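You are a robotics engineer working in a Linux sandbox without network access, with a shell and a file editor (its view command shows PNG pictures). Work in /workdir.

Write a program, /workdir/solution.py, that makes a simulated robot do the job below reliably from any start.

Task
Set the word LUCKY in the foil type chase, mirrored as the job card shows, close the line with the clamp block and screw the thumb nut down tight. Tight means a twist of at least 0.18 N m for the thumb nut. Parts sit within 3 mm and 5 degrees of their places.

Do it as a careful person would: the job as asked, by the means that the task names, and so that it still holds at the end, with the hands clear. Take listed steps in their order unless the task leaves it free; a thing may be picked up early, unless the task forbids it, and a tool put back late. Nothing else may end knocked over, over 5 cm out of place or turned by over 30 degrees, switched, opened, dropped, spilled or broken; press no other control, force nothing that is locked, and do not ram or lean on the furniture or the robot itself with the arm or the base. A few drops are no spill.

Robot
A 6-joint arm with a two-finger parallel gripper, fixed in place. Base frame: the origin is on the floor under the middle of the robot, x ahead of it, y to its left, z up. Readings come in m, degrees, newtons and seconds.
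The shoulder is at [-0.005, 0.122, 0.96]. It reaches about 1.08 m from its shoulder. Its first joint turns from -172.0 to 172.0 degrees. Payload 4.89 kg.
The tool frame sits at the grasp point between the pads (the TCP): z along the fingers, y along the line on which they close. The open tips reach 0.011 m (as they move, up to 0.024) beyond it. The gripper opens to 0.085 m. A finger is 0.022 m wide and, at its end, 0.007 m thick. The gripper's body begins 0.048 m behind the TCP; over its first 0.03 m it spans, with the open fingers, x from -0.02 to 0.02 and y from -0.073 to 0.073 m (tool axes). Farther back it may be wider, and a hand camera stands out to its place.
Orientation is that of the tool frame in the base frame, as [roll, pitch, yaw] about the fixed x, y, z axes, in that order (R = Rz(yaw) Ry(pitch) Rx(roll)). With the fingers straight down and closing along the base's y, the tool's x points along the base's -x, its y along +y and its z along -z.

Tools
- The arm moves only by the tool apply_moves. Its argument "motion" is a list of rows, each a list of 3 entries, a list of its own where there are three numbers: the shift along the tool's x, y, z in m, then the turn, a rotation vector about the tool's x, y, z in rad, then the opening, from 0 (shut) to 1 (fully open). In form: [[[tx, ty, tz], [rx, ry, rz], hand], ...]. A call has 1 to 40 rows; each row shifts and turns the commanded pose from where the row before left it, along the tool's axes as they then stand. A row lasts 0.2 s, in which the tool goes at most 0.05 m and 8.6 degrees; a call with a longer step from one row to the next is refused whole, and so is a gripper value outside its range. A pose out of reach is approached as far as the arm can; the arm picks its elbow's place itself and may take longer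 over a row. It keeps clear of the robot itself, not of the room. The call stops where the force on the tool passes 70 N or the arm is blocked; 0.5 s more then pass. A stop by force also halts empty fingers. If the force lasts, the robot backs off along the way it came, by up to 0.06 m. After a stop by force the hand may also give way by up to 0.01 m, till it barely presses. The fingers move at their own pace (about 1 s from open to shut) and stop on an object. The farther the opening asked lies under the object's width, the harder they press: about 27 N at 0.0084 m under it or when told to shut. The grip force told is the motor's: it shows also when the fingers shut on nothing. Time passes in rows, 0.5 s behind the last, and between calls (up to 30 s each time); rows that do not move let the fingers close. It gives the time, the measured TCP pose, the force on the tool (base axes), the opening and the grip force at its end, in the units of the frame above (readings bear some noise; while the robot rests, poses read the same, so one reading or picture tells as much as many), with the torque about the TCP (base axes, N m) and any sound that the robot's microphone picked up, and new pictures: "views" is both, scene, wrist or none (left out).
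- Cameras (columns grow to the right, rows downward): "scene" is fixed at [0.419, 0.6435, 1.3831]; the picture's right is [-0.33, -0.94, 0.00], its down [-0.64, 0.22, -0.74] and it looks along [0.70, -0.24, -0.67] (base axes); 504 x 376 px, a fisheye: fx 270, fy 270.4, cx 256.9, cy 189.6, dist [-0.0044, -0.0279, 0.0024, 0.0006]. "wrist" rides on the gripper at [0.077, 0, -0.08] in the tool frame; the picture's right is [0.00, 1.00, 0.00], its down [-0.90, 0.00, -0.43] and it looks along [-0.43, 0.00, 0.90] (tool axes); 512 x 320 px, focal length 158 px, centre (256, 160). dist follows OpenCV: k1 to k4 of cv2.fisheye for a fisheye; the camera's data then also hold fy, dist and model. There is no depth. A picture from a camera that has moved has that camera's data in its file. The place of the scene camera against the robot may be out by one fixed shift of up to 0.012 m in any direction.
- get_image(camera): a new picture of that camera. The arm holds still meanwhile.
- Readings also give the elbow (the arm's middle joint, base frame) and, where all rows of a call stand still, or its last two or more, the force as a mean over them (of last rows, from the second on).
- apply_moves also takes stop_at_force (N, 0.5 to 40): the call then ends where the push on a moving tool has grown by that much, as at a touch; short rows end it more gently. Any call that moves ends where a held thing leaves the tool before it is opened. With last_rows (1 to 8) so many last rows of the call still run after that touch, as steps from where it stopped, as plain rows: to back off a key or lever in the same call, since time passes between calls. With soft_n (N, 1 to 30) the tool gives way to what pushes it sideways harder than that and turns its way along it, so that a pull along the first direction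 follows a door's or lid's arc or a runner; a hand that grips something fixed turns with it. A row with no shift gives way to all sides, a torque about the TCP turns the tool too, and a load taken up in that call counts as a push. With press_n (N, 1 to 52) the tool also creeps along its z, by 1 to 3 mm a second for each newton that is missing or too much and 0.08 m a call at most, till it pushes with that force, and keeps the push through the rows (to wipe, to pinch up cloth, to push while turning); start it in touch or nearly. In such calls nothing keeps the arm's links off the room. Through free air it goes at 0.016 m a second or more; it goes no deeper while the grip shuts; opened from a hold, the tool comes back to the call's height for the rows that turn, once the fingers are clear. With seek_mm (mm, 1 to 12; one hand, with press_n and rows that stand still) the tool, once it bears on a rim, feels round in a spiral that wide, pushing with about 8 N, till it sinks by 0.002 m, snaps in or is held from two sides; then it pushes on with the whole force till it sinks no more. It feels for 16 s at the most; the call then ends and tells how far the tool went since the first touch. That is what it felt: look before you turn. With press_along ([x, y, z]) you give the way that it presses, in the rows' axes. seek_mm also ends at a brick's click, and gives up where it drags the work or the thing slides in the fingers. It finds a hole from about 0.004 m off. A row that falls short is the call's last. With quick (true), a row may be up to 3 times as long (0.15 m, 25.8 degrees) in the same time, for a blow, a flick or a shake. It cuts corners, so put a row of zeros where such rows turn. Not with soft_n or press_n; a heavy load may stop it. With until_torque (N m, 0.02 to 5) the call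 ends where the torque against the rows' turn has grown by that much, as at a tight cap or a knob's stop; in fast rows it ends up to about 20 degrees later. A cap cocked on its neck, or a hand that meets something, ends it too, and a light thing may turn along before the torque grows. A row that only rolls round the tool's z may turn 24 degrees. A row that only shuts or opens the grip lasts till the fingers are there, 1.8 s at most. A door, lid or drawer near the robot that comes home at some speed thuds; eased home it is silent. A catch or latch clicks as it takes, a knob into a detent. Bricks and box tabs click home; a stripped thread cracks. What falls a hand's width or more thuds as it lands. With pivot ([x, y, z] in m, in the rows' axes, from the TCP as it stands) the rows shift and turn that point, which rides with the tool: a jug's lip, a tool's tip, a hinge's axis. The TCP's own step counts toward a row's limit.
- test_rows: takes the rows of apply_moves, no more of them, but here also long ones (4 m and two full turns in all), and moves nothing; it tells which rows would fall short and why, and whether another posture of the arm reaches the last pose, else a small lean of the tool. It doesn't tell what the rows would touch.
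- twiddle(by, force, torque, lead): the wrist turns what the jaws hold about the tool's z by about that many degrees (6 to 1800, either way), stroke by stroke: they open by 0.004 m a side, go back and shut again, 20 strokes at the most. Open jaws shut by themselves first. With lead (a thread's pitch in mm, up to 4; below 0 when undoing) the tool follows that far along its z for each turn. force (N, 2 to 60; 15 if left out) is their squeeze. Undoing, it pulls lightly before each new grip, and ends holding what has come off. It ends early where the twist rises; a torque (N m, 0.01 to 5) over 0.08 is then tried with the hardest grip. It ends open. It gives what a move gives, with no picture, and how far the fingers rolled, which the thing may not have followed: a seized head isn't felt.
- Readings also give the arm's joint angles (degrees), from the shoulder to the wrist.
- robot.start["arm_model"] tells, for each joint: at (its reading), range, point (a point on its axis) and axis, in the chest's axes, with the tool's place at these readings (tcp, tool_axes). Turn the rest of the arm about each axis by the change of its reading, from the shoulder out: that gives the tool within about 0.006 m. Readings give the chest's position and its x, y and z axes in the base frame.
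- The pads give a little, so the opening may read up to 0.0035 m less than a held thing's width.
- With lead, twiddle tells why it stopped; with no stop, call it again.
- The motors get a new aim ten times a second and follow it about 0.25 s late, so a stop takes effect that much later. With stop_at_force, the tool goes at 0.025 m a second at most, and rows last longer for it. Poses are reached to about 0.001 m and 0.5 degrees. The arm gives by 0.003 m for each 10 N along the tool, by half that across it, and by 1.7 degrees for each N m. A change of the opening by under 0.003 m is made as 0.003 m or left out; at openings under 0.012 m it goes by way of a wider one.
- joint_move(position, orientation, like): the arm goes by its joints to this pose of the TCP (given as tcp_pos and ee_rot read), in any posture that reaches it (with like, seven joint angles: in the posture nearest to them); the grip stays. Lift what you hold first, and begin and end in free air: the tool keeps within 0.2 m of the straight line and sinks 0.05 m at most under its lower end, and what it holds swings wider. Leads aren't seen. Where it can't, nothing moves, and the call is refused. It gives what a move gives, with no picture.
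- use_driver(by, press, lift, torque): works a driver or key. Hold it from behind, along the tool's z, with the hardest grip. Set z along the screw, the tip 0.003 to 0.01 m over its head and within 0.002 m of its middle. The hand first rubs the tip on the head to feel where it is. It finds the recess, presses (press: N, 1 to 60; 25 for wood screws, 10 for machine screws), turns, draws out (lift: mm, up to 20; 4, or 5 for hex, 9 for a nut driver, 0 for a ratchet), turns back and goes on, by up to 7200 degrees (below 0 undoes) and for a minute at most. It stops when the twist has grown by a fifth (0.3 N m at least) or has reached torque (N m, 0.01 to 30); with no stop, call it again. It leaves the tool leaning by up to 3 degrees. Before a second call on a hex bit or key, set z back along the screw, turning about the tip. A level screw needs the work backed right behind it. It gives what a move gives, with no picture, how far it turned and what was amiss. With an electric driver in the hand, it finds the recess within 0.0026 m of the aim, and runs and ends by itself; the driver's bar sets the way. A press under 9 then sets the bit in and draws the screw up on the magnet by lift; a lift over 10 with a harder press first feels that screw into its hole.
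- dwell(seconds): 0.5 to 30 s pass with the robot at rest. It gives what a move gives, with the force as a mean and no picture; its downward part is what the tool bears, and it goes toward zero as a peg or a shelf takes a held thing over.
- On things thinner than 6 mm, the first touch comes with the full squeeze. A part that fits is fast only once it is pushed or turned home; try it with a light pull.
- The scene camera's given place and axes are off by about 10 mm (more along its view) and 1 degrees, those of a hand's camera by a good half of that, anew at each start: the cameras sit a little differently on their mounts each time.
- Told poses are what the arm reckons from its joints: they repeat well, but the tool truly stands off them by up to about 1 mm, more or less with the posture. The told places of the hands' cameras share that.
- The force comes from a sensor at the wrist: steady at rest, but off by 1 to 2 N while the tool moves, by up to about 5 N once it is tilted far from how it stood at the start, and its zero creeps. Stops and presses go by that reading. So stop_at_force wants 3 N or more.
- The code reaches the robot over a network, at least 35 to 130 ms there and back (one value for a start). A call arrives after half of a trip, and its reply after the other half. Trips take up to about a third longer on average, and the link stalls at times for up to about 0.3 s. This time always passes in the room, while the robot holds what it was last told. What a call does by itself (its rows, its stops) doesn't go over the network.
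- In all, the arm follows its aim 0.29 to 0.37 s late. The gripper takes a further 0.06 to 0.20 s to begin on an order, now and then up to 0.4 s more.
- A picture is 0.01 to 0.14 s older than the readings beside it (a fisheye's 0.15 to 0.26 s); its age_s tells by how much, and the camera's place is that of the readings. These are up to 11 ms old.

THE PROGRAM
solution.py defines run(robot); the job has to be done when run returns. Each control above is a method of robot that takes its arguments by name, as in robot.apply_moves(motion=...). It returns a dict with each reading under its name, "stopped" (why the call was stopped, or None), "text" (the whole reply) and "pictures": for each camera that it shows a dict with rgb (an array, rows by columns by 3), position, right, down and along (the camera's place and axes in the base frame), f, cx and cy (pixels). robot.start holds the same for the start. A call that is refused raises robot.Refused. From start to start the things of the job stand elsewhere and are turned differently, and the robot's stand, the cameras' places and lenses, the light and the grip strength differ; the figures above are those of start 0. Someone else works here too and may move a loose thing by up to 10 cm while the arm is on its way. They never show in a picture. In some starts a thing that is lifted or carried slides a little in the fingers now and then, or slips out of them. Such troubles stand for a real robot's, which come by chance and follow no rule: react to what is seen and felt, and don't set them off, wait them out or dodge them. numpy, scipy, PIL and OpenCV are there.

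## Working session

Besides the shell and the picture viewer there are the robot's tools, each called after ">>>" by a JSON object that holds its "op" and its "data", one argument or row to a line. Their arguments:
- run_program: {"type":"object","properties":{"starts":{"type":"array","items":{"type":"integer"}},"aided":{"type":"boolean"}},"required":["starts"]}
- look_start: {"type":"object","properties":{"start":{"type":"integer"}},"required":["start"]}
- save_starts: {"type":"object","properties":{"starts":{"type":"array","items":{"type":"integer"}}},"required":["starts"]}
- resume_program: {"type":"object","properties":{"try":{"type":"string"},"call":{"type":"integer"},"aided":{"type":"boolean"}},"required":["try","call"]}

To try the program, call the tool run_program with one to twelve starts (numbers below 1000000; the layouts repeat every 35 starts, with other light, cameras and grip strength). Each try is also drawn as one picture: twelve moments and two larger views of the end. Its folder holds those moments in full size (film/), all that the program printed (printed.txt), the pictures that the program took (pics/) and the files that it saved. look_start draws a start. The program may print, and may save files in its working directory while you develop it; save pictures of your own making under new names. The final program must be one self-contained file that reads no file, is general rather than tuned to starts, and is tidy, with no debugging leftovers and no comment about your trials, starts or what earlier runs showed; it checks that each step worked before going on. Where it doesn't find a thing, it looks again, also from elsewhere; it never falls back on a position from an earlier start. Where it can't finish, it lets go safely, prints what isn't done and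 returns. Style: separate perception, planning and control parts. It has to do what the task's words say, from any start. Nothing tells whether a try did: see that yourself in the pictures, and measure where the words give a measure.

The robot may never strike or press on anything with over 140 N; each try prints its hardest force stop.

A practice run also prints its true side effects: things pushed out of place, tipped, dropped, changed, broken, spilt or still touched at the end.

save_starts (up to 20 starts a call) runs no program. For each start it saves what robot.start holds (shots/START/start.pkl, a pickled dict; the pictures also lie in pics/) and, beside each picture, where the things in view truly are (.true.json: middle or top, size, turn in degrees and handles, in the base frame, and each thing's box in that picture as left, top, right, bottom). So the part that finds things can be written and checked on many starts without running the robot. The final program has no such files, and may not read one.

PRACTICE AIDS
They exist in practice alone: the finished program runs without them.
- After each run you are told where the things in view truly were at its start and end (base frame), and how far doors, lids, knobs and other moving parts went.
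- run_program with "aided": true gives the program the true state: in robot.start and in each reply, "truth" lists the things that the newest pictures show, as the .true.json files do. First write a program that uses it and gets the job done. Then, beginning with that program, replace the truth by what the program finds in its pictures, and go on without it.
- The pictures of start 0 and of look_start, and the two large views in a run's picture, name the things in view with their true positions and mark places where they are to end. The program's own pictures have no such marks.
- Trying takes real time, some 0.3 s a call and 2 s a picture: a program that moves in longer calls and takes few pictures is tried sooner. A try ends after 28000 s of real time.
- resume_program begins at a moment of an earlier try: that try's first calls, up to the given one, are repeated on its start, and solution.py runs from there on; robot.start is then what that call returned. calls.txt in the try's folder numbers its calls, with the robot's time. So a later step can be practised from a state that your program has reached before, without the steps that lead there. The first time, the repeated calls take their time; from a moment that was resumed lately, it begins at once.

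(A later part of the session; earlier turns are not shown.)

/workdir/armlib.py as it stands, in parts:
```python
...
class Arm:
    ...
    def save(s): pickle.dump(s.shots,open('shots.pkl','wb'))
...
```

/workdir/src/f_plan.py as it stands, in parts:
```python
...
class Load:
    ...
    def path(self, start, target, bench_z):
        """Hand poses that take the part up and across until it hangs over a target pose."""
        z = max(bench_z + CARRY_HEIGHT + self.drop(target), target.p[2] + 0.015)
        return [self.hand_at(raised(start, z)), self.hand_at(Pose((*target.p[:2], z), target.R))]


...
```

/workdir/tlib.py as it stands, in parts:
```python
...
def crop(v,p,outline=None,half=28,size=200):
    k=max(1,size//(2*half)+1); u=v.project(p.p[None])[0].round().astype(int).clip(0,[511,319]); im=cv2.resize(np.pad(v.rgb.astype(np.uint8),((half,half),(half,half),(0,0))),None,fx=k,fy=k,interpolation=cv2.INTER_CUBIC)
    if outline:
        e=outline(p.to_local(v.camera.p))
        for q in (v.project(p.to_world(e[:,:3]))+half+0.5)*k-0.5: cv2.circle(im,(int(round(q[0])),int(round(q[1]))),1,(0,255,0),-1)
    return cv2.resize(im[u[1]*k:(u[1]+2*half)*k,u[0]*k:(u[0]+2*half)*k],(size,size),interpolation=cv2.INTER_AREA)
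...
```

View /workdir/runs/036_start3015/film.png

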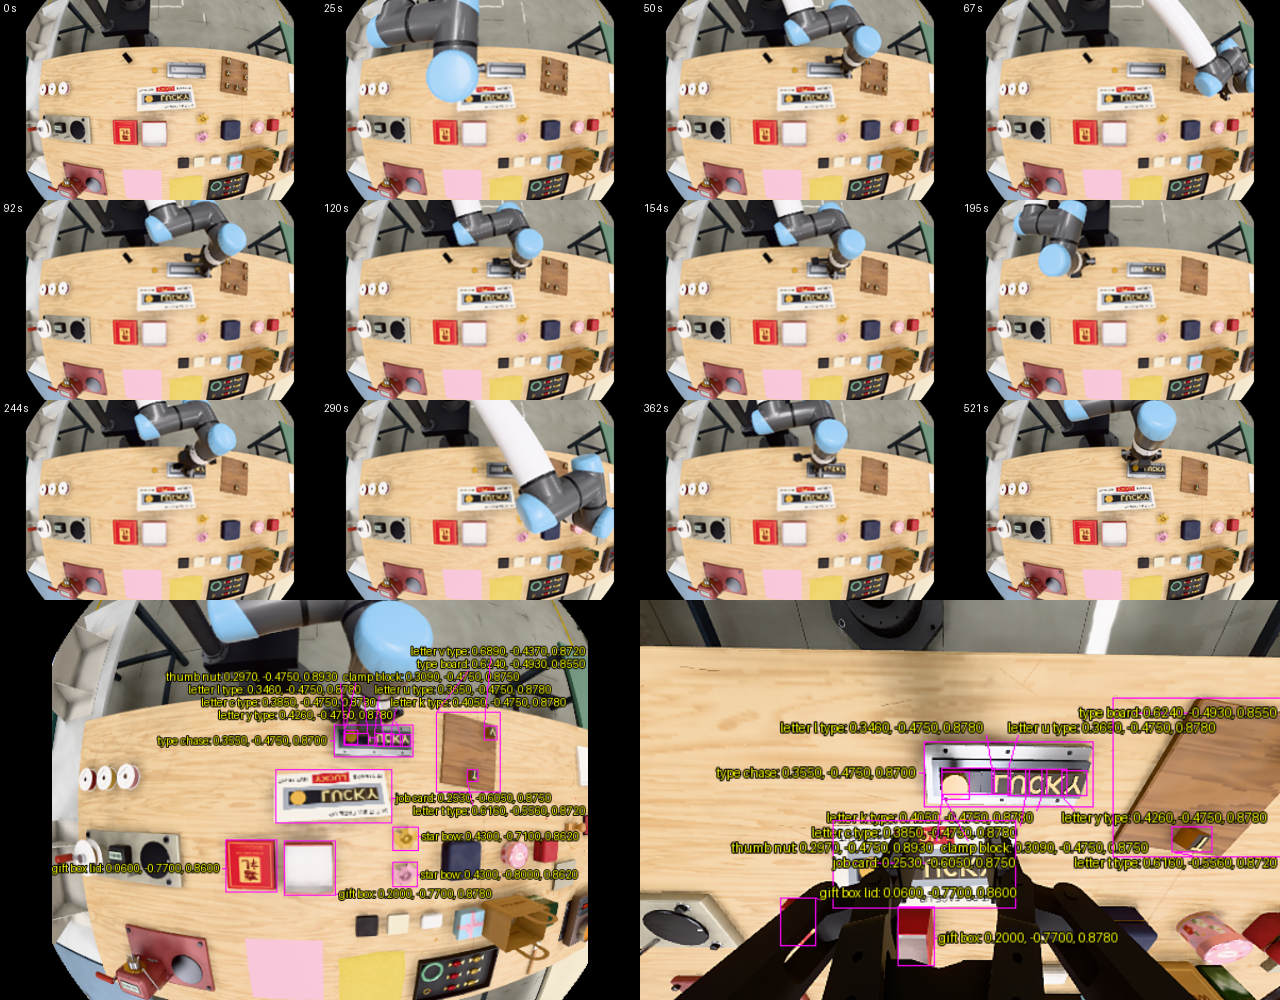

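```bash
cd /workdir && ls runs/036_start3015 && head -c 2500 runs/036_start3015/calls.txt; echo; for s in runs/036_start30*; do echo "== $s"; cat $s/printed.txt | head; done
```

```text
calls.txt
film
film.png
pics
printed.txt
solution.py
1 0.1 s test_rows
2 2.6 s apply_moves
3 4.1 s test_rows
4 6.2 s apply_moves
5 6.3 s test_rows
6 9.7 s apply_moves
7 9.8 s test_rows
8 12.3 s apply_moves
9 12.5 s test_rows
10 16.4 s apply_moves
11 16.5 s test_rows
12 19.0 s apply_moves
13 22.9 s test_rows
14 25.1 s apply_moves
15 25.2 s test_rows
16 28.4 s apply_moves
17 31.8 s test_rows
18 32.9 s apply_moves
19 33.4 s test_rows
20 35.1 s apply_moves
21 35.6 s test_rows
22 35.7 s test_rows
23 38.2 s apply_moves
24 39.3 s apply_moves
25 42.6 s apply_moves
26 44.2 s apply_moves
27 45.9 s apply_moves
28 48.4 s apply_moves
29 49.8 s apply_moves
30 54.3 s apply_moves
31 55.4 s apply_moves
32 57.5 s apply_moves
33 58.6 s apply_moves
34 60.1 s apply_moves
35 61.4 s test_rows
36 64.0 s apply_moves
37 64.5 s test_rows
38 67.0 s apply_moves
39 67.4 s test_rows
40 67.5 s test_rows
41 69.4 s apply_moves
42 70.6 s apply_moves
43 73.9 s apply_moves
44 75.2 s apply_moves
45 76.9 s apply_moves
46 80.6 s apply_moves
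47 82.0 s apply_moves
48 86.3 s apply_moves
49 87.4 s apply_moves
50 89.4 s apply_moves
51 90.5 s apply_moves
52 92.0 s apply_moves
53 93.4 s test_rows
54 95.9 s apply_moves
55 96.6 s test_rows
56 99.1 s apply_moves
57 99.5 s test_rows
58 99.6 s test_rows
59 101.7 s apply_moves
60 102.8 s apply_moves
61 106.2 s apply_moves
62 107.7 s apply_moves
63 109.4 s apply_moves
64 113.3 s apply_moves
65 114.7 s apply_moves
66 119.2 s apply_moves
67 120.3 s apply_moves
68 122.1 s apply_moves
69 123.4 s apply_moves
70 124.9 s apply_moves
71 126.2 s test_rows
72 128.9 s apply_moves
73 129.4 s test_rows
74 131.1 s apply_moves
75 131.5 s test_rows
76 131.6 s test_rows
77 133.9 s apply_moves
78 135.1 s apply_moves
79 138.2 s apply_moves
80 139.7 s apply_moves
81 141.4 s apply_moves
82 144.6 s apply_moves
83 146.0 s apply_moves
84 150.6 s apply_moves
85 151.7 s apply_moves
86 153.9 s apply_moves
87 155.1 s apply_moves
88 156.6 s apply_moves
89 158.3 s test_rows
90 161.1 s apply_moves
91 161.8 s test_rows
92 163.5 s apply_moves
93 163.9 s test_rows
94 164.0 s test_rows
95 166.5 s apply_moves
96 167.7 s apply_moves
97 171.0 s apply_moves
98 172.3 s apply_moves
99 174.0 s apply_moves
100 177.3 s apply_moves
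101 178.7 s apply_moves
102 183.2 s apply_moves
103 184.4 s apply_moves
104 186.4 s apply_moves
105 187.7 s apply_moves
106 189.2 s apply_moves
107 190.8 s test_rows
108 194.7 s apply_moves
109 195.8 s test_rows
110 195.9 s test_rows
111 196.0 s test_rows
112 199.2 s apply_moves
113 200.4 s test_rows
114 200.5 s test_rows
115 2
== runs/036_start3011
Done: the word is set, the line closed and the nut tight.
== runs/036_start3012
Done: the word is set, the line closed and the nut tight.
== runs/036_start3013
Done: the word is set, the line closed and the nut tight.
== runs/036_start3014
Done: the word is set, the line closed and the nut tight.
== runs/036_start3015
Done: the word is set, the line closed and the nut tight.
== runs/036_start3016
Done: the word is set, the line closed and the nut tight.
== runs/036_start3017
Done: the word is set, the line closed and the nut tight.
== runs/036_start3018
Done: the word is set, the line closed and the nut tight.
== runs/036_start3019
Done: the word is set, the line closed and the nut tight.
== runs/036_start3020
Done: the word is set, the line closed and the nut tight.
== runs/036_start3021
Done: the word is set, the line closed and the nut tight.
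== runs/036_start3022
Done: the word is set, the line closed and the nut tight.
```

```bash
cd /workdir && sed -n 900,1330p solution.py
```

```text
    best = scored(level)
    if best.score < 0.93:
        starts = [Pose(rough.p, rough.R @ turn(axis, 25)) for axis in (X, -X, Y, -Y)]
        poses = [refine(views, form, start, range(6)) for start in (level, *starts)]
        poses = [pose for pose in poses if pose.p[2] - min(form.half) > bench_z - 3 * MM]
        tilted = max(map(scored, poses), key=lambda sighting: sighting.score, default=best)
        if 7 < tilted.pose.tilt < 50 and tilted.score > best.score + 0.08:
            best = tilted
        if form.letter and not has_brass_sides(views, form, best.pose):
            best.score = 0.0
    return best


def triangulate(forms, seen):
    """The sighting that best agrees with several (view, sighting) pairs."""
    rays = [(view.camera.p, unit(found.pose.p + found.form.half[2] * Z - view.camera.p))
            for view, found in seen]
    across = [np.eye(3) - np.outer(way, way) for _, way in rays]
    top = np.linalg.solve(sum(across), sum(a @ eye for a, (eye, _) in zip(across, rays)))
    views, fits = [view for view, _ in seen], []
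    for form in forms:
        middle = top - form.half[2] * Z
        roughs = [min(scan_part(views[0], form, middle, 0.045, 1), key=lambda p: apart(p.p, top))]
        roughs += [Pose(middle, found.pose.R) for _, found in seen if found.form == form]
        rough = max((refine(views, form, pose) for pose in roughs),
                    key=lambda pose: mean_likeness(views, form, pose))
        fits.append(solve_pose(views, form, rough))
        if form.letter and fits[0].score > 0.9:
            break
    return max(fits, key=lambda sighting: sighting.score)


def sight_held(view, part, expected):
    """A held part near where it is expected; it counts as turned only if that fits far better."""
    pose = refine([view], part, expected, (0, 1))
    steady = Sighting(part, pose, likeness(view, part, pose))
    if part is NUT:
        return steady
    pose = refine([view], part, pose, (0, 1, 2, 4) if part.letter else (0, 1, 4))
    slid = Sighting(part, pose, likeness(view, part, pose))
    return slid if slid.score > steady.score + 0.06 else steady


def side_pattern(view, form, pose, yaw):
    """How patterned the side that faces this way is; a type's only pattern is its letter."""
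    normal = turn(Z, yaw) @ X
    along = np.cross(Z, normal)
    a, b = (grid.ravel() for grid in np.meshgrid(*[np.linspace(-1, 1, 11)] * 2))
    inner = form.half - 3.5 * MM
    points = normal * form.half + np.outer(a, along * inner) + np.outer(b, Z * inner) - MM * Z
    shades = sample(view.tones[..., 0], view.project(pose.to_world(points)))
    trend = np.column_stack([np.ones_like(a), a, b])
    return float(np.std(shades - trend @ np.linalg.lstsq(trend, shades, rcond=None)[0]))


def hole_sign(view, pose):
    """Above 0 if the block's hole shows toward the pose's +x end, below 0 toward the other."""
    def contrast(x):
        disc, ring = (view.project(pose.to_world(np.vstack(
            [circle((x, 0, BLOCK.half[2]), radius * MM, 16)[:, :3] for radius in radii])))
            for radii in ((0.8, 1.6, 2.4), (5.2, 6.0)))
        return np.linalg.norm(sample(view.tones, disc).mean(0) - sample(view.tones, ring).mean(0))

    return float(contrast(HOLE_X) - contrast(-HOLE_X))


def bare_ground(views, points):
    """Which of the points some view shows as bare wood, and which are in sight at all."""
    seen = [view.is_clear(view.project(points)) & view.is_steep(points, 58) for view in views]
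    wood = [sample(view.wood, view.project(points), order=0) > 0 for view in views]
    return np.any(np.logical_and(seen, wood), axis=0), np.any(seen, axis=0)


# ======================================================================== planning

BASE_AXIS = np.array([0.06, 0, 0])
SHOULDER, WRIST_LENGTH = np.array([0.06, 0, 0.96]), 0.242
EASY_REACH, FULL_REACH = 0.88, 0.908    # from the shoulder to the wrist
WRIST_STEP, WRIST_SIDESTEP = 0.1, 0.127     # from the wrist to the forearm's end
FOREARM_HEIGHT = 0.135                  # of the forearm's end over the bench, at the least
WORK_RADIUS = 0.46                      # round the chase; the hand keeps high everywhere else
CAMERA_IN_HAND = np.array([0.077, 0, -0.08])
CLEAR_SIGHT = turn(Y, -15) @ Z          # a line of sight well clear of the fingers, in tool axes
TRAVEL_HEIGHT = 0.105                   # of the empty hand's TCP over the bench
CARRY_HEIGHT = 0.062                    # of a carried part's underside
TIPPING_LEAN = 56
PLAYS = (6 * MM, 2.5 * MM)              # between each open pad and the part
LEAST_OVERLAP = 4.5 * MM                # of the pads over the part


def facing(point):
    """The hand's yaw that puts the camera on the robot's side of a point."""
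    return heading(BASE_AXIS - point)


def viewpoint(target, yaw, distance, lean=0.0):
    axes = hand_axes(yaw, lean)
    return Pose(target - axes @ (CLEAR_SIGHT * distance + CAMERA_IN_HAND), axes)


def raised(pose, z):
    return pose.shifted(Z * max(0.0, z - pose.p[2]))


def wrist_offset(hand):
    """From the shoulder to the wrist."""
    return hand.p - WRIST_LENGTH * hand.R[:, 2] - SHOULDER


def drawn_in(hand, *like):
    """The pose, brought toward the shoulder if it stretches the arm more than some others do."""
    stretch = max(EASY_REACH, *(np.linalg.norm(wrist_offset(other)) for other in like))
    offset = wrist_offset(hand)
    share = np.sqrt(max(stretch ** 2 - offset[2] ** 2, 0.01)) / np.hypot(*offset[:2])
    return hand.shifted(offset * (1, 1, 0) * min(0.0, share - 1))


def over_the_top(start, goal, z):
    return [drawn_in(raised(start, z), start), drawn_in(raised(goal, z), goal), goal]


def leg(start, goal, swing, pace):
    """Poses a row apart up to a goal, on a way that swings by so much about the vertical."""
    def between(share):
        axes = turn(Z, swing * share) @ Rotation.from_rotvec(tilt * share).as_matrix() @ start.R
        return drawn_in(Pose(start.p + (goal.p - start.p) * share, axes), start, goal)

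    tilt = rotvec(turn(Z, -swing) @ goal.R @ start.R.T)
    angle = abs(swing) + np.degrees(np.linalg.norm(tilt))
    least = int(np.ceil(max(np.linalg.norm(goal.p - start.p) / pace, angle / 8) - 0.001))
    for rows in itertools.count(least):
        poses = [between(share) for share in np.linspace(0, 1, rows + 1)]
        if all(np.linalg.norm(b.p - a.p) < 1.01 * pace for a, b in zip(poses, poses[1:])):
            return poses[1:]


def route(start, goals, roll, pace):
    """Poses through the goals. Turns go the way that keeps the wrist's roll within its range."""
    poses = []
    for goal in goals:
        carried = roll + wrap(facing(goal.p) - facing(start.p))
        roll = wrap(carried - (goal.yaw - start.yaw))
        poses += leg(start, goal, carried - roll, pace)
        start = goal
    return poses


def lookouts(toward):
    """Poses on an arc from which to search the whole bench, beginning toward a point."""
    for radius, side in ((0.62, 0), (0.72, 50)):
        for offset in (0, 25, -25, 50, -50, 75, -75):
            place = BASE_AXIS + turn(Z, facing(toward) + offset) @ (-radius, 0, 1.1)
            yield Pose(place, hand_axes(facing(place) + side))


def calibration_poses(centre):
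    yaw = facing(centre)
    return [viewpoint(centre, yaw + side, distance, lean) for side, distance, lean in
            ((0, 0.28, 0), (75, 0.23, -14), (40, 0.2, 12), (-75, 0.24, 12), (-40, 0.19, -12))]


def viewpoints(target, distance, bench_z):
    """Poses from which to look at a target, beginning with the one right overhead."""
    yaw = facing(target)
    for side, lean in ((0, 15), (0, -15), (55, -10), (-55, -10), (0, -30), (150, 35), (-150, 35),
                       (45, -30), (-45, -30), (150, 45), (-150, 45), (90, 15), (-90, 15),
                       (130, 0), (-130, 0), (20, -42), (-20, -42)):
        for reach in np.arange(distance, 0.4, 0.01):
            pose = viewpoint(target, yaw + side, reach, lean)
            if pose.p[2] > bench_z + TRAVEL_HEIGHT:
                yield pose
                break


SEAT, MOVE, TIP, SCREW = 'seat', 'move', 'tip', 'screw'     # what a grasp is good for


@dataclass
class Grasp:
    """The hand's pose in the part's frame, and how the part lies between the pads."""
    hand: Pose
    width: float
    depth: float
    opening: float
    use: str

    def footprint(self, ground):
        """Points under the open fingers, in the part's frame."""
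        x, y = np.meshgrid(np.linspace(-1, 1, 7) * FINGER_HALF_WIDTH,
                           self.opening / 2 + np.arange(0, 9, 2) * MM)
        points = np.column_stack([x.ravel(), y.ravel(), np.full(x.size, tip_reach(self.width))])
        points = self.hand.to_world(np.vstack([points, points * (1, -1, 1)]))
        return points * (1, 1, 0) + ground * Z


def pinch_depth(form, use):
    """How far the fingertips go under the part's top."""
    if form.tipped == ASKEW:
        return form.half[2] + 3 * MM
    if form.fallen_from:
        return 21 * MM if form.on_rim else 14 * MM
    return 7 * MM if form is BLOCK and use == SEAT else 10.8 * MM


def pinch(form, yaw, lean, shift, play, use):
    """A grasp with the pads over the part's upper half, shifted along the part's x."""
    axes, depth = hand_axes(yaw, lean), pinch_depth(form, use)
    width = form.size[1] if yaw % 180 == 0 or form.is_round else form.size[0]
    tips = np.array([shift, 0, form.half[2] - depth + FINGER_HALF_WIDTH * abs(axes[2, 0])])
    if form.whole is NUT and form.tipped == 180:
        tips += np.sign(axes[2, 0]) * 5 * MM * axes[:, 0] * (1, 1, 0)
    hand = Pose(tips - axes[:, 2] * tip_reach(width), axes)
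    return Grasp(hand, width, depth, width + 2 * play, use)


def seating_grasps(part):
    """A type's head side is left free of the pads, so that it can be slid up to the line."""
    if part is NUT:
        for play, yaw in itertools.product(PLAYS, range(0, 360, 30)):
            yield pinch(part, yaw, 0, 0, play, SEAT)
        return
    for lean, play, yaw in itertools.product((0, -10, 10, -18, 18, -25, 25), PLAYS, (0, 180)):
        if part is BLOCK:
            yield from (pinch(part, yaw, lean, shift * MM, play, SEAT) for shift in (0, 10, -10))
        else:
            overhang = max(0.0, hand_axes(yaw, lean)[0, 2]) * 10 * MM
            yield pinch(part, yaw, lean, 12.5 * MM - part.half[0] + overhang, play, SEAT)


def moving_grasps(form):
    """Grasps that only serve to bring the part to a handier place."""
    yaws = range(0, 360, 30) if form.is_round else (0, 180, 90, 270)
    for lean, play, yaw in itertools.product((0, -15, 15, -25, 25, 35, 45), PLAYS, yaws):
        ends = (0, 16 * MM, -16 * MM) if form is BLOCK and yaw % 180 == 0 else (0,)
        yield from (pinch(form, yaw, lean, shift, play, MOVE) for shift in ends)


def tipping_grasps(form, yaws):
    """Grasps that lean back, so that leaning forward turns the side under the camera upward."""
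    leans = (-24,) if form.is_round else (-24, -15, -8)
    for lean, play, yaw in itertools.product(leans, PLAYS, yaws):
        yield pinch(form, yaw, lean, 0, play, TIP)


def suits_the_arm(hand):
    """Whether the elbow stays bent, and the forearm's end well over what is on the bench."""
    offset = wrist_offset(hand)
    sidestep = heading((np.hypot(*offset[:2]), WRIST_SIDESTEP))
    elbow_axis = turn(Z, heading(offset) - sidestep) @ Y
    forearm_end = SHOULDER + offset + WRIST_STEP * unit(np.cross(elbow_axis, hand.R[:, 2]))
    return (np.linalg.norm(offset) < FULL_REACH
            and forearm_end[2] > NOMINAL_BENCH_Z + FOREARM_HEIGHT)


def is_handy(hand):
    """Within reach, with neither the camera nor a side of the gripper low over the bench."""
    camera_side, finger_side, pointing = hand.R[2]
    return (suits_the_arm(hand) and camera_side > -0.45 and abs(finger_side) < 0.45
            and pointing < -0.55)


def handy_grasps(found):
    """The grasps of a sighted part that the hand can take, in order of merit."""
    form, pose = found.form, found.pose
    if form.fallen_from:
        best = tipping_grasps(form, found.tip_yaws)
    else:
        best = seating_grasps(form) if pose.tilt < 5 else ()
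    return [grasp for grasp in (*best, *moving_grasps(form)) if is_handy(pose @ grasp.hand)]


def uncluttered_first(grasps, found, views):
    """The same grasps, beginning with those that have bare bench under the fingers."""
    def clutter(grasp):
        bare, seen = bare_ground(views, found.pose.to_world(grasp.footprint(-found.form.half[2])))
        return np.mean(seen & ~bare)

    views = [view.without({found.form: found.pose}) for view in views]
    shares = np.array([clutter(grasp) for grasp in grasps])
    return [grasps[k] for k in np.argsort(shares > shares.min(initial=1) + 0.1, kind='stable')]


def envelopes(found):
    """Level boxes round a part, for a level hand to take it by its edges as a last resort."""
    level_axis = min(found.pose.R.T[:2], key=lambda axis: abs(axis[2]))
    for yaw in (0, 45):
        frame = upright(found.pose.p, heading(level_axis) + yaw)
        size = np.abs(frame.R.T @ found.pose.R) @ found.form.size
        yield Sighting(Part(found.form.name, tuple(size), '', found.form.whole, ASKEW), frame, 0.0)


def is_ruled_out(hand, opening, blocked):
    """Whether the fingers would come down where they have met something before."""
    tips = tip_reach(opening) * Z
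    return any(abs(hand.R[:, 1] @ other.R[:, 1]) > 0.95 and opening > other_opening - MM
               and apart(hand.to_world(tips), other.to_world(tips)) < 8 * MM
               for other, other_opening in blocked)


def free_spots(views, near, bench_z):
    """Wide patches of bare wood within easy reach, the nearest first."""
    step = 4 * MM
    plane = plane_grid(near, bench_z, 0.5, step)
    bare = cv2.medianBlur(bare_ground(views, plane)[0].astype(np.uint8), 3)
    room = cv2.distanceTransform(bare, cv2.DIST_L2, 5) * step
    radius = np.linalg.norm((plane - BASE_AXIS)[..., :2], axis=2)
    merit = np.where((radius > 0.5) & (radius < 0.84) & (room > 0.04),
                     2 + 5 * np.minimum(room, 0.07) - np.linalg.norm(plane - near, axis=2), -9)
    return [plane[cell] for cell in peaks(merit, 6, 0.05 / step) if merit[cell] > 0]


@dataclass
class Load:
    """A part in the hand: its pose in the tool's frame and its width between the pads."""
    form: Part
    pose: Pose
    width: float

    def hand_at(self, target):
        return target @ self.pose.inverse()

    def drop(self, pose):
        """How far the part reaches under its middle at a pose."""
        return float(np.abs(pose.R[2]) @ self.form.half)

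    def path(self, start, target, bench_z):
        """Hand poses that take the part up and across until it hangs over a target pose."""
        z = max(bench_z + CARRY_HEIGHT + self.drop(target), target.p[2] + 0.015)
        return [self.hand_at(raised(start, z)), self.hand_at(Pose((*target.p[:2], z), target.R))]


def nudge_after(touches):
    """How far off its seat to aim a part next, by the heights at which it has met something."""
    on_walls = sum(touch < 16 * MM for touch in touches)
    along = (0, -0.8, -2.4, 1.5, 3.2)[(len(touches) - on_walls) % 5]
    return (along * X + [(0, 0, 0), (-0.5, 0.7, 0), (-0.5, -0.7, 0)][on_walls % 3]) * MM


def has_landed(part, touch, height):
    """Whether a part went in, by its height over its seat at the first touch and at the end."""
    if part is NUT:
        return height > max(2 * MM, touch - 3 * MM)     # beside the stud it sinks onto the block
    return height < 5.5 * MM


def level_rests(load, spots, yaw):
    return [upright(spot + load.form.half[2] * Z, yaw) for spot in spots]


def tipped_rests(load, spots, views):
    """Poses on an edge from which the part falls over, with room behind for the leaning hand."""
    rests = []
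    for spot, side in itertools.product(spots, (85, -85, 110, -110, 55, -55, 25, -25)):
        yaw = facing(spot) + side
        pose = Pose(spot, hand_axes(yaw, TIPPING_LEAN) @ load.pose.R)
        pose = pose.shifted(load.drop(pose) * Z)
        if suits_the_arm(load.hand_at(pose)):
            behind = upright(spot, yaw).to_world(plane_grid((-0.08, 0), 0, 0.07, 0.01))
            rests.append((bare_ground(views, behind)[0].mean(), pose))
    return [pose for _, pose in sorted(rests, key=lambda rest: -min(rest[0], 0.95))][:8]


# ======================================================================== control

class Arm:
    """Sends paths as rows. Its aim is the commanded pose, reckoned from rows and readings."""

    def __init__(self, robot):
        self.robot = robot
        self.opening = FULL_OPENING
        self.note(robot.start)

    def note(self, reading, aim=None):
        self.reading = reading
        self.pose = measured_pose(reading)
        self.aim = aim or self.pose

    def route(self, goals, pace):
        return route(self.aim, goals, self.reading['joint angles'][-1], pace)

    def rows(self, poses):
        """Rows as the robot rounds them, and the pose at which they end."""
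        rows, aim = [], self.aim
        for pose in poses:
            step = aim.inverse() @ pose
            shift, spin = step.p.round(4), rotvec(step.R).round(3)
            rows.append([shift.tolist(), spin.tolist(), self.opening / FULL_OPENING])
            aim = aim.nudged(np.append(shift, spin))
        return rows, aim

    def can_reach(self, goals):
        poses = self.route(goals, 0.1)
        keep = np.linspace(len(poses) - 1, 0, min(len(poses), 40)).round().astype(int)[::-1]
        rows, _ = self.rows([poses[k] for k in keep] or [self.aim])
        try:
            return not self.robot.test_rows(motion=rows).get('would fall short')
        except self.robot.Refused:
            return False

    def move(self, *goals, opening=None, pace=0.045, look=False, **options):
        """Goes through the goals; returns None, or why it stopped short."""
        self.opening = self.opening if opening is None else opening
        poses = self.route(goals, pace)
        poses.append(poses[-1] if poses else self.aim)
        while poses:
            batch, poses = poses[:40], poses[40:]
            rows, aim = self.rows(batch)
            start = self.aim
            views = 'wrist' if look and not poses else 'none'
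            reading = self.robot.apply_moves(motion=rows, views=views, **options)
            self.note(reading, aim)
            stopped = reading['stopped'] or ('out of reach' in reading['text'] and 'out of reach')
            if stopped:
                self.aim = self.pose
                if 'stop_at_force' in options and 'measured one' not in reading['text']:
                    way = unit(aim.p - start.p)
                    self.aim = Pose(start.p + way * ((self.pose.p - start.p) @ way), aim.R)
                return stopped
        drift = self.aim.inverse() @ self.pose
        self.aim = self.aim.nudged(0.5 * np.append(drift.p, rotvec(drift.R)))
        return None

    def feel(self, goal, force, pace=2 * MM, look=False):
        """Moves straight and slowly until a touch; returns how far it stayed short."""
        way = unit(goal.p - self.aim.p)
        self.move(goal, pace=pace, look=look, stop_at_force=force)
        return float((goal.p - self.pose.p) @ way)

    def holds(self, width):
        return abs(self.reading['opening'] - width) < 3.5 * MM
```

```bash
cd /workdir && sed -n 1330,1800p solution.py
```

```text
    def seek(self):
        """Bears down on what is under the held part and feels round for a hole."""
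        rows, _ = self.rows([self.aim] * 5)
        down = self.aim.R.T @ -Z
        self.note(self.robot.apply_moves(motion=rows, press_n=8, seek_mm=3,
                                         press_along=down.round(3).tolist()))

    def screw(self, turns):
        """Screws by so many turns at most; returns the fingers' roll and whether it is tight."""
        way, run, twist = int(np.sign(turns)), 0.0, FULL_TWIST
        for _ in range(abs(turns) // 2):
            self.note(self.robot.twiddle(by=720 * way, force=15, torque=twist,
                                         lead=way * THREAD_PITCH / MM))
            self.opening, rolled = self.reading['opening'], abs(self.reading['fingers rolled'])
            run += rolled
            if 'torque asked' in (self.reading['stopped'] or ''):
                return run, True
            if rolled < 700:        # strokes were spent slipping, short of the full twist
                twist = LEAST_TWIST
        return run, False


# ======================================================================== the job

ATTEMPTS = 24               # for each part
CONVINCING = {2: 0.85, 3: 0.68, 4: 0.45}    # the likeness that settles it, by the number of views
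SETTING_GAP = 5 * MM        # a type is lowered this far clear of the line, then slid up to it


class GiveUp(Exception):
    """The job cannot be finished."""


class Lookout:
    """Takes the camera round, and knows where the chase and the parts are."""

    def __init__(self, arm):
        self.arm = arm
        self.mount = Mount()
        self.chase = None
        self.seated = []            # the parts that are in their places
        self.overviews = []
        self.last_place = {}
        self.close_views = []

    def view(self):
        return View(self.arm.reading, self.mount)

    def path_to(self, pose):
        return over_the_top(self.arm.aim, pose, self.mount.bench_z + TRAVEL_HEIGHT)

    def look_from(self, poses):
        """A picture from the first of the poses that is in reach, or None."""
        for pose in poses:
            path = self.path_to(pose)
            if suits_the_arm(pose) and self.arm.can_reach(path):
                return None if self.arm.move(*path, look=True) else self.view()
        return None

    def look_at(self, target, distance, unlike=()):
        """A picture of the target along a line of sight that differs from those of some views."""
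        def is_new(pose):
            sight = pose.to_world(CAMERA_IN_HAND) - target
            return all(angle_between(sight, view.camera.p - target) > 20 for view in unlike)

        if apart(target, self.chase.p) > WORK_RADIUS:
            return None
        return self.look_from(filter(is_new, viewpoints(target, distance, self.mount.bench_z)))

    def survey(self):
        """Finds the chase, calibrates the camera over it and takes in its surroundings."""
        for pose in lookouts(bench_middle(self.view())):
            view = self.look_from([pose])
            rough, score = spot_chase(view, pose.p, 0.42) if view else (None, 0)
            if score > 0.5 and self.survey_around(rough):
                return
        raise GiveUp('the chase was not found')

    def survey_around(self, rough):
        views = list(filter(None, (self.look_from([pose]) for pose in calibration_poses(rough.p))))
        if len(views) < 3:
            return False
        calibrate(self.mount, views, rough.p)
        rough, score = max((spot_chase(view, rough.p, 0.16) for view in views), key=lambda f: f[1])
        if score < 0.5:
            return False
        self.chase = settle_chase(views, rough)
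        learn_wood(self.mount, views, self.chase)
        wide = [self.look_at(self.chase.to_world((x, 0, 0)), distance)
                for x, distance in ((0.2, 0.3), (-0.25, 0.21))]
        self.overviews = list(filter(None, wide))
        calibrate(self.mount, views + self.overviews, rough.p)
        self.chase = settle_chase(views, upright((*rough.p[:2], self.mount.bench_z), rough.yaw))
        return self.mount.known

    def seated_poses(self):
        return {part: self.chase @ seat(part) for part in self.seated}

    def follow_chase(self, in_the_way):
        """Updates the chase's pose from the newest picture; False if that took further looks."""
        view = self.view().without({**self.seated_poses(), **in_the_way})
        pose = fit_outline([view], chase_outline, self.chase)
        score = support(view, chase_outline, pose)
        if score > 0.45:
            self.chase = pose
            return True
        views = []
        for _ in range(3):
            views += filter(None, [self.look_at(self.chase.p, 0.26, views)])
            rough, score = spot_chase(views[-1], self.chase.p, 0.25) if views else (None, 0)
            if score > 0.42:
                turned = 180 * (abs(wrap(rough.yaw - self.chase.yaw)) > 90)
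                self.chase = fit_outline(views, chase_outline, rough @ upright((0, 0, 0), turned))
                return False
        raise GiveUp('the chase was lost from sight')

    def search_views(self, part):
        """Pictures in which to search for a part, each with the place to search around."""
        home = self.chase.to_world((-0.25 if part.letter else 0.2, 0, 0))
        if part not in self.last_place:
            yield from ((view, home) for view in self.overviews[::-1 if part.letter else 1])
        centre, distance = self.last_place.get(part, home), 0.22 if part.letter else 0.27
        around = [centre + turn(Z, self.chase.yaw + k * 90) @ (0.14, 0, 0) for k in range(4)]
        farther = [self.chase.to_world(turn(Z, k * 45) @ (0.3, 0, 0)) for k in range(8)]
        farther.sort(key=lambda place: apart(place, centre))
        for place in (centre, *around, self.chase.p, home, *farther):
            yield self.look_at(np.append(place[:2], self.mount.bench_z), distance), place

    def sightings(self, view, forms, place, radius):
        if forms[0] is BLOCK:
            view = view.without(self.seated_poses())
        found = sightings(view, forms, place, radius, self.chase)
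        return found

    def locate(self, part):
        """A sighting of the part from close by. Once approached, it may have fallen over."""
        forms = forms_of(part) if part in self.last_place else [part]
        least, misses = 0.25 if len(forms) > 1 else 0.35, []
        for view, place in self.search_views(part):
            candidates = self.sightings(view, forms, place, 0.3) if view else []
            for rough in sorted(candidates, key=lambda s: 2 * apart(s.pose.p, place) - s.score):
                tries = sum(apart(rough.pose.p, miss) < 0.025 for miss in misses)
                if rough.score > least and tries < (2 if rough.score > 0.97 else 1):
                    found = self.close_in(forms, rough.pose.p)
                    if found:
                        self.last_place[part] = found.pose.p
                        return found
                    misses.append(rough.pose.p)
        raise GiveUp(f'the {part.name} was not found')

    def close_in(self, forms, place):
        """Looks from one side after another until the pictures agree on the part."""
        views, seen, solved = [], [], None
        while len(views) - len(seen) < 2 and len(seen) < 4:
            view = self.look_at(place, 0.16, views[-3:])
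            if view is None:
                break
            views.append(view)
            reach = 0.03 if seen else 0.14 if len(forms) == 1 else 0.06
            found = likeliest(self.sightings(view, forms, place, max(reach, 0.07)), place, reach)
            if not found or (found.form.letter and read_letter(view, found.pose) is not found.form):
                if not seen or seen[-1][1].form.letter:
                    continue
                found = seen[-1][1]
            place = found.pose.p
            seen.append((view, found))
            if len(seen) > 1:
                solved = triangulate(forms, seen)
                if solved.score < 0.3 or is_sunk_in(self.chase, solved.form, solved.pose):
                    return None
                self.close_views = [view for view, _ in seen]
                if solved.score > CONVINCING[len(seen)] and self.orient(solved):
                    return solved
        return solved if solved and solved.score > 0.55 and self.orient(solved) else None

    def orient(self, found):
        """Settles which way round the part lies; False if the pictures leave it open."""
        form = found.form
        if form is BLOCK:
            sign = sum(hole_sign(view, found.pose) for view in self.close_views)
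            found.pose = found.pose @ upright((0, 0, 0), 180 * (sign < 0))
            return abs(sign) > 0.2
        if form.fallen_from is NUT:
            found.tip_yaws = range(0, 360, 30) if form.is_round else (0,)
        elif form.fallen_from is BLOCK:
            found.tip_yaws = (0, 180)
        elif form.fallen_from:
            found.tip_yaws = self.letter_sides(form, found.pose)
        return True

    def letter_sides(self, form, pose):
        """The sides of a fallen type on which its letter may be, from a look at each."""
        patterns = {}
        for yaw in range(0, 360, 90):
            view = self.look_from(viewpoint(pose.p, pose.yaw + yaw, distance, lean)
                                  for distance, lean in ((0.2, -28), (0.19, -15)))
            if view:
                patterns[yaw] = side_pattern(view, form, pose, yaw)
        if max(patterns.values(), default=0) > 0.13:
            return (max(patterns, key=patterns.get),)
        return [yaw for yaw in range(0, 360, 90) if yaw not in patterns] or list(patterns)

    def track(self, form, expected):
        """The part's pose near where it is expected in the newest picture, or None."""
        if form.tipped == ASKEW:
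            return expected
        view = self.view()
        pose = refine([view], form, expected, (0, 1) if form.is_round else ON_BENCH)
        score = likeness(view, form, pose)
        return pose if score > (0.3 if form.fallen_from else 0.5) else None

    def see_in_place(self, part):
        """Whether the newest picture shows the part in its place in the chase."""
        view, place = self.view(), self.chase @ seat(part)
        pose = refine([view], part, place)
        return likeness(view, part, pose) > 0.45 and self.is_in_place(part, pose)

    def is_in_place(self, part, pose):
        error = (self.chase @ seat(part)).inverse() @ pose
        return np.linalg.norm(error.p) < 2.2 * MM and (part is NUT or abs(error.yaw) < 3.5)

    def confirm(self, part):
        """Looks, if need be from several sides, whether the part is in its place."""
        views = []
        for _ in range(3):
            if self.follow_chase({part: self.chase @ seat(part)}) and self.see_in_place(part):
                return True
            views += filter(None, [self.look_at((self.chase @ seat(part)).p, 0.18, views)])
        return False


class Setter:
    """Picks the parts up and seats them."""

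    def __init__(self, robot):
        self.arm = Arm(robot)
        self.eyes = Lookout(self.arm)
        self.load, self.picked_at = None, None
        self.pads_middle = 0.0      # along the tool's y, as the camera sees it

    def can_deliver(self, load, start, target, lead=()):
        path = [*load.path(start, target, self.eyes.mount.bench_z), load.hand_at(target)]
        return all(map(suits_the_arm, path)) and self.arm.can_reach([*lead, *path])

    def targets(self, load, pose, use):
        """Where a part that is taken up at a pose may be put down."""
        eyes = self.eyes
        if use == SEAT:
            return [eyes.chase @ seat(load.form)]
        views = eyes.overviews + eyes.close_views
        spots = free_spots(views, (pose.p + eyes.chase.p) / 2, eyes.mount.bench_z)
        if use == TIP:
            return tipped_rests(load, spots, views)
        return level_rests(load, spots, pose.yaw)

    def can_use(self, found, grasp):
        """Whether the arm can both reach the part with this grasp and take it on."""
        pose = found.pose
        hand, load = pose @ grasp.hand, Load(found.form, grasp.hand.inverse(), grasp.width)
        fetch = self.eyes.path_to(hand.shifted(0.04 * pose.R[:, 2])) + [hand]
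        return self.arm.can_reach(fetch) and any(self.can_deliver(load, pose, target, fetch)
                                                 for target in self.targets(load, pose, grasp.use))

    def plan(self, sighting, blocked, wary):
        """The shape to take hold of, and the best grasp of it that is not yet ruled out."""
        underside = sighting.pose.p[2] - sighting.form.half[2]
        for found in (sighting, *envelopes(sighting)):
            grasps = handy_grasps(found)
            if wary and underside < self.eyes.mount.bench_z + MM:
                grasps = uncluttered_first(grasps, found, self.eyes.close_views)
            for grasp in grasps:
                if (not is_ruled_out(found.pose @ grasp.hand, grasp.opening, blocked)
                        and self.can_use(found, grasp)):
                    return found, grasp
        raise GiveUp(f'the {sighting.form.name} cannot be reached')

    def withdraw(self, opening, way=Z):
        self.arm.move(opening=opening)
        self.load = None
        self.arm.move(self.arm.aim.shifted(0.045 * way), pace=0.015, look=True)

    def let_go(self):
        self.withdraw(max(self.load.width + 2 * PLAYS[0], self.arm.opening))

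    def pick(self, found, grasp):
        """Takes hold of the part. Returns what the hold is good for, or None if there is none."""
        arm, up = self.arm, found.pose.R[:, 2]
        above = (found.pose @ grasp.hand).shifted(0.04 * up)
        if arm.move(*self.eyes.path_to(above), opening=grasp.opening, look=True):
            return None
        pose = self.eyes.track(found.form, found.pose)
        if pose is None:
            return None
        hand = pose @ grasp.hand @ Pose(-self.pads_middle * Y)
        arm.move(hand.shifted(0.033 * up))
        short = arm.feel(hand, 6, pace=3 * MM)
        if short < grasp.depth - LEAST_OVERLAP:
            use = grasp.use if short < 2 * MM else MOVE
            if short >= 2 * MM:
                arm.move(arm.aim.shifted(MM * up))
            arm.move(opening=0)
            width = arm.reading['opening']
            if 10 * MM < width < grasp.width + 5 * MM:
                middle = arm.pose.to_local(pose.p) * (1, 0, 1) + self.pads_middle * Y
                self.load = Load(found.form, Pose(middle, grasp.hand.R.T), width)
                self.picked_at = pose
                if self.comes_free():
                    is_square = abs(width - grasp.width) < (3 if use == SEAT else 5) * MM
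                    return use if is_square else MOVE
                if found.form is NUT and apart(pose.p, (self.eyes.chase @ seat(NUT)).p) < 4 * MM:
                    return SCREW        # it has already caught on the stud
        self.withdraw(grasp.opening, up)
        return None

    def comes_free(self):
        """Lifts the load gently; False if something holds it down."""
        short = self.arm.feel(self.arm.aim.shifted(0.02 * Z), 15, pace=5 * MM)
        return short < 4 * MM or not self.arm.holds(self.load.width)

    def still_holds(self):
        """False once the load has slipped out; it is then sought under the hand."""
        if self.load:
            self.eyes.last_place[self.load.form.whole] = (self.arm.pose @ self.load.pose).p
            if not self.arm.holds(self.load.width):
                self.let_go()
        return self.load is not None

    def carry(self, target):
        """Takes the load over a target pose; False if it slipped out on the way."""
        arm, load = self.arm, self.load
        if arm.holds(load.width):
            path = load.path(arm.aim @ load.pose, target, self.eyes.mount.bench_z)
            arm.move(*path, pace=0.025, look=True)
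        return self.still_holds()

    def put_aside(self, use=MOVE):
        """Sets the load down on bare bench, level or tipped over, or else where it came from."""
        arm, load = self.arm, self.load
        for target in (*self.targets(load, arm.aim @ load.pose, use), self.picked_at):
            if not self.can_deliver(load, arm.aim @ load.pose, target):
                continue
            if not self.carry(target):
                return
            short = arm.feel(load.hand_at(target).shifted(-12 * MM * Z), 5, pace=3 * MM)
            if not self.still_holds():
                return
            if 2 * MM < short < 20 * MM:
                break
        self.let_go()

    def sight_in(self):
        """Measures the load in the hand; False for a type whose letter does not show there."""
        view, load = self.eyes.view(), self.load
        found = sight_held(view, load.form, view.hand @ load.pose)
        if found.score < 0.5:
            return found.score > 0.1 or not load.form.letter
        load.pose = view.hand.inverse() @ found.pose
        self.pads_middle = float(np.clip(load.pose.p[1], -2 * MM, 2 * MM))
        return True

    def lower(self):
        """Lowers the load into the chase, a type a little clear of the line; False if it fails."""
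        arm, eyes, load = self.arm, self.eyes, self.load
        place = seat(load.form).shifted(SETTING_GAP * X if load.form.letter else 0)
        touches = []
        while len(touches) < 8:
            if not (self.carry(eyes.chase @ place) and self.sight_in()):
                return False
            stayed_over = eyes.follow_chase({load.form: arm.pose @ load.pose})
            if not (stayed_over or self.carry(eyes.chase @ place)):
                return False
            hand = load.hand_at(eyes.chase @ place.shifted(nudge_after(touches)))
            arm.move(hand.shifted(0.032 * Z), pace=0.01)
            if not self.still_holds():
                return False
            arm.feel(hand.shifted(-3 * MM * Z), 5)
            touch = arm.pose.p[2] - hand.p[2]
            if load.form is NUT and arm.holds(load.width):
                arm.seek()
            if not self.still_holds():
                return False
            if has_landed(load.form, touch, arm.pose.p[2] - hand.p[2]):
                return True
            if load.form is BLOCK and abs(touch - STUD_LENGTH) < 5 * MM:
                load.pose = load.pose @ Pose((STUD_LENGTH - touch) * Z)     # felt on the stud's end
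            touches.append(touch)
        return False

    def push_home(self):
        """Slides the load toward the head of the line until it meets it."""
        arm, way = self.arm, -self.eyes.chase.R[:, 0]
        arm.move(arm.aim.shifted(1.2 * MM * Z))
        reach = SETTING_GAP + 5 * MM if self.load.form.letter else 2 * MM
        arm.feel(arm.aim.shifted(reach * way), 4, pace=MM)

    def tighten(self):
        """Screws the held nut down. If it binds early or never, takes it off the stud again."""
        arm, start, run = self.arm, self.arm.aim, 0.0
        for _ in range(3):
            rolled, tight = arm.screw(10)
            run += rolled
            if tight and run > LEAST_RUN:
                self.let_go()
                return True
            run = max(0.0, run - arm.screw(-4)[0])
            arm.move(opening=self.load.width + 2 * PLAYS[0])
            arm.feel(start, 6)
            arm.move(opening=0)
            if not self.still_holds() or self.comes_free():
                return False
            arm.move(opening=self.load.width + 2 * PLAYS[0])
            arm.feel(start, 6)
        self.let_go()
        raise GiveUp('the nut jams on the stud')

    def fasten(self):
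        """Brings the lowered load home and lets it go; True if it is then in its place."""
        part = self.load.form
        if part is NUT:
            return self.tighten()
        self.push_home()
        self.let_go()
        return part is BLOCK or self.eyes.confirm(part)     # the block only sinks over the stud

    def install(self, part):
        """Finds, picks up and seats a part, and tries again until it is in its place."""
        blocked, wary = [], True
        for _ in range(ATTEMPTS):
            found = self.eyes.locate(part)
            if found.form in (*LINE, BLOCK) and self.eyes.is_in_place(part, found.pose):
                return
            found, grasp = self.plan(found, blocked, wary)
            use = self.pick(found, grasp)
            if use is None:
                blocked.append((found.pose @ grasp.hand, grasp.opening))
            elif (use == SCREW or (use == SEAT and self.lower())) and self.fasten():
                return
            elif self.load:
                self.put_aside(TIP if use == TIP else MOVE)
                wary = False
        raise GiveUp(f'the {part.name} could not be seated')

    def stand_clear(self):
        if self.load and self.still_holds():
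            self.put_aside()
        lift = raised(self.arm.aim, self.eyes.mount.bench_z + 0.16)
        if self.arm.can_reach([lift]):
            self.arm.move(lift)


def run(robot):
    setter = Setter(robot)
    steps = [*LINE, BLOCK, NUT]
    try:
        setter.eyes.survey()
        for part in steps:
            setter.install(part)
            setter.eyes.seated.append(part)
        amiss = ', '.join(part.name for part in (NUT, *LINE) if not setter.eyes.confirm(part))
        print(f'Not seen in place at the end: {amiss}.' if amiss
              else 'Done: the word is set, the line closed and the nut tight.')
    except (GiveUp, robot.Refused, ValueError) as reason:
        left = ', '.join(part.name for part in steps if part not in setter.eyes.seated)
        print(f'Not done: {left} ({reason}).')
    setter.stand_clear()
```

```bash
cd /workdir && for s in runs/036_start30*; do echo "$s pics: $(ls $s/pics/*.png | wc -l) twiddles: $(grep -c twiddle $s/calls.txt)"; done; ls runs/036_start3015/pics | head -80 | tr '\n' ' '; echo; cat runs/036_start3015/pics/$(ls runs/036_start3015/pics | grep json | sed -n 5p) | head -c 700
```

```text
runs/036_start3011 pics: 49 twiddles: 3
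runs/036_start3012 pics: 52 twiddles: 3
runs/036_start3013 pics: 49 twiddles: 3
runs/036_start3014 pics: 50 twiddles: 3
runs/036_start3015 pics: 64 twiddles: 3
runs/036_start3016 pics: 53 twiddles: 3
runs/036_start3017 pics: 60 twiddles: 3
runs/036_start3018 pics: 49 twiddles: 3
runs/036_start3019 pics: 46 twiddles: 3
runs/036_start3020 pics: 60 twiddles: 3
runs/036_start3021 pics: 57 twiddles: 3
runs/036_start3022 pics: 51 twiddles: 3
000_scene.json 000_scene.png 000_wrist.json 000_wrist.png 002_wrist.json 002_wrist.png 004_wrist.json 004_wrist.png 007_wrist.json 007_wrist.png 009_wrist.json 009_wrist.png 012_wrist.json 012_wrist.png 014_wrist.json 014_wrist.png 017_wrist.json 017_wrist.png 020_wrist.json 020_wrist.png 023_wrist.json 023_wrist.png 025_wrist.json 025_wrist.png 028_wrist.json 028_wrist.png 035_wrist.json 035_wrist.png 043_wrist.json 043_wrist.png 046_wrist.json 046_wrist.png 048_wrist.json 048_wrist.png 052_wrist.json 052_wrist.png 058_wrist.json 058_wrist.png 066_wrist.json 066_wrist.png 069_wrist.json 069_wrist.png 071_wrist.json 071_wrist.png 075_wrist.json 075_wrist.png 081_wrist.json 081_wrist.png 089_wrist.json 089_wrist.png 091_wrist.json 091_wrist.png 094_wrist.json 094_wrist.png 097_wrist.json 097_wrist.png 103_wrist.json 103_wrist.png 111_wrist.json 111_wrist.png 113_wrist.json 113_wrist.png 115_wrist.json 115_wrist.png 119_wrist.json 119_wrist.png 125_wrist.json 125_wrist.png 132_wrist.json 132_wrist.png 134_wrist.json 134_wrist.png 139_wrist.json 139_wrist.png 146_wrist.json 146_wrist.png 152_wrist.json 152_wrist.png 158_wrist.json 158_wrist.png 
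{"position": [0.2484, -0.5111, 1.0509], "right": [-0.288, 0.9576, -0.0038], "down": [0.7366, 0.224, 0.6382], "along": [0.612, 0.1811, -0.7698], "f": 157.9, "cx": 256.0, "cy": 160.0, "age_s": 0.094}
```

```bash
cd /workdir && cat > tmp/sheet.py <<'EOF'
import sys, glob, os
from PIL import Image, ImageDraw
run, a, b, out = sys.argv[1], int(sys.argv[2]), int(sys.argv[3]), sys.argv[4]
fs = sorted(glob.glob(f'runs/{run}/pics/*_wrist.png'))[a:b]
W, H, C = 256, 160, 6
sheet = Image.new('RGB', (W*C, H*((len(fs)+C-1)//C)))
for k, f in enumerate(fs):
    im = Image.open(f).convert('RGB').crop((96, 60, 416, 260)).resize((W, H), Image.LANCZOS)
    ImageDraw.Draw(im).text((3, 3), os.path.basename(f)[:3], fill=(255, 0, 0))
    sheet.paste(im, (W*(k % C), H*(k//C)))
sheet.save(out)
EOF
python tmp/sheet.py 036_start3015 33 64 tmp/s3015.png; python tmp/sheet.py 036_start3017 9 60 tmp/s3017.png; python tmp/sheet.py 036_start3020 9 60 tmp/s3020.png; python tmp/sheet.py 036_start3021 9 60 tmp/s3021.png
```

```text
(no output)
```

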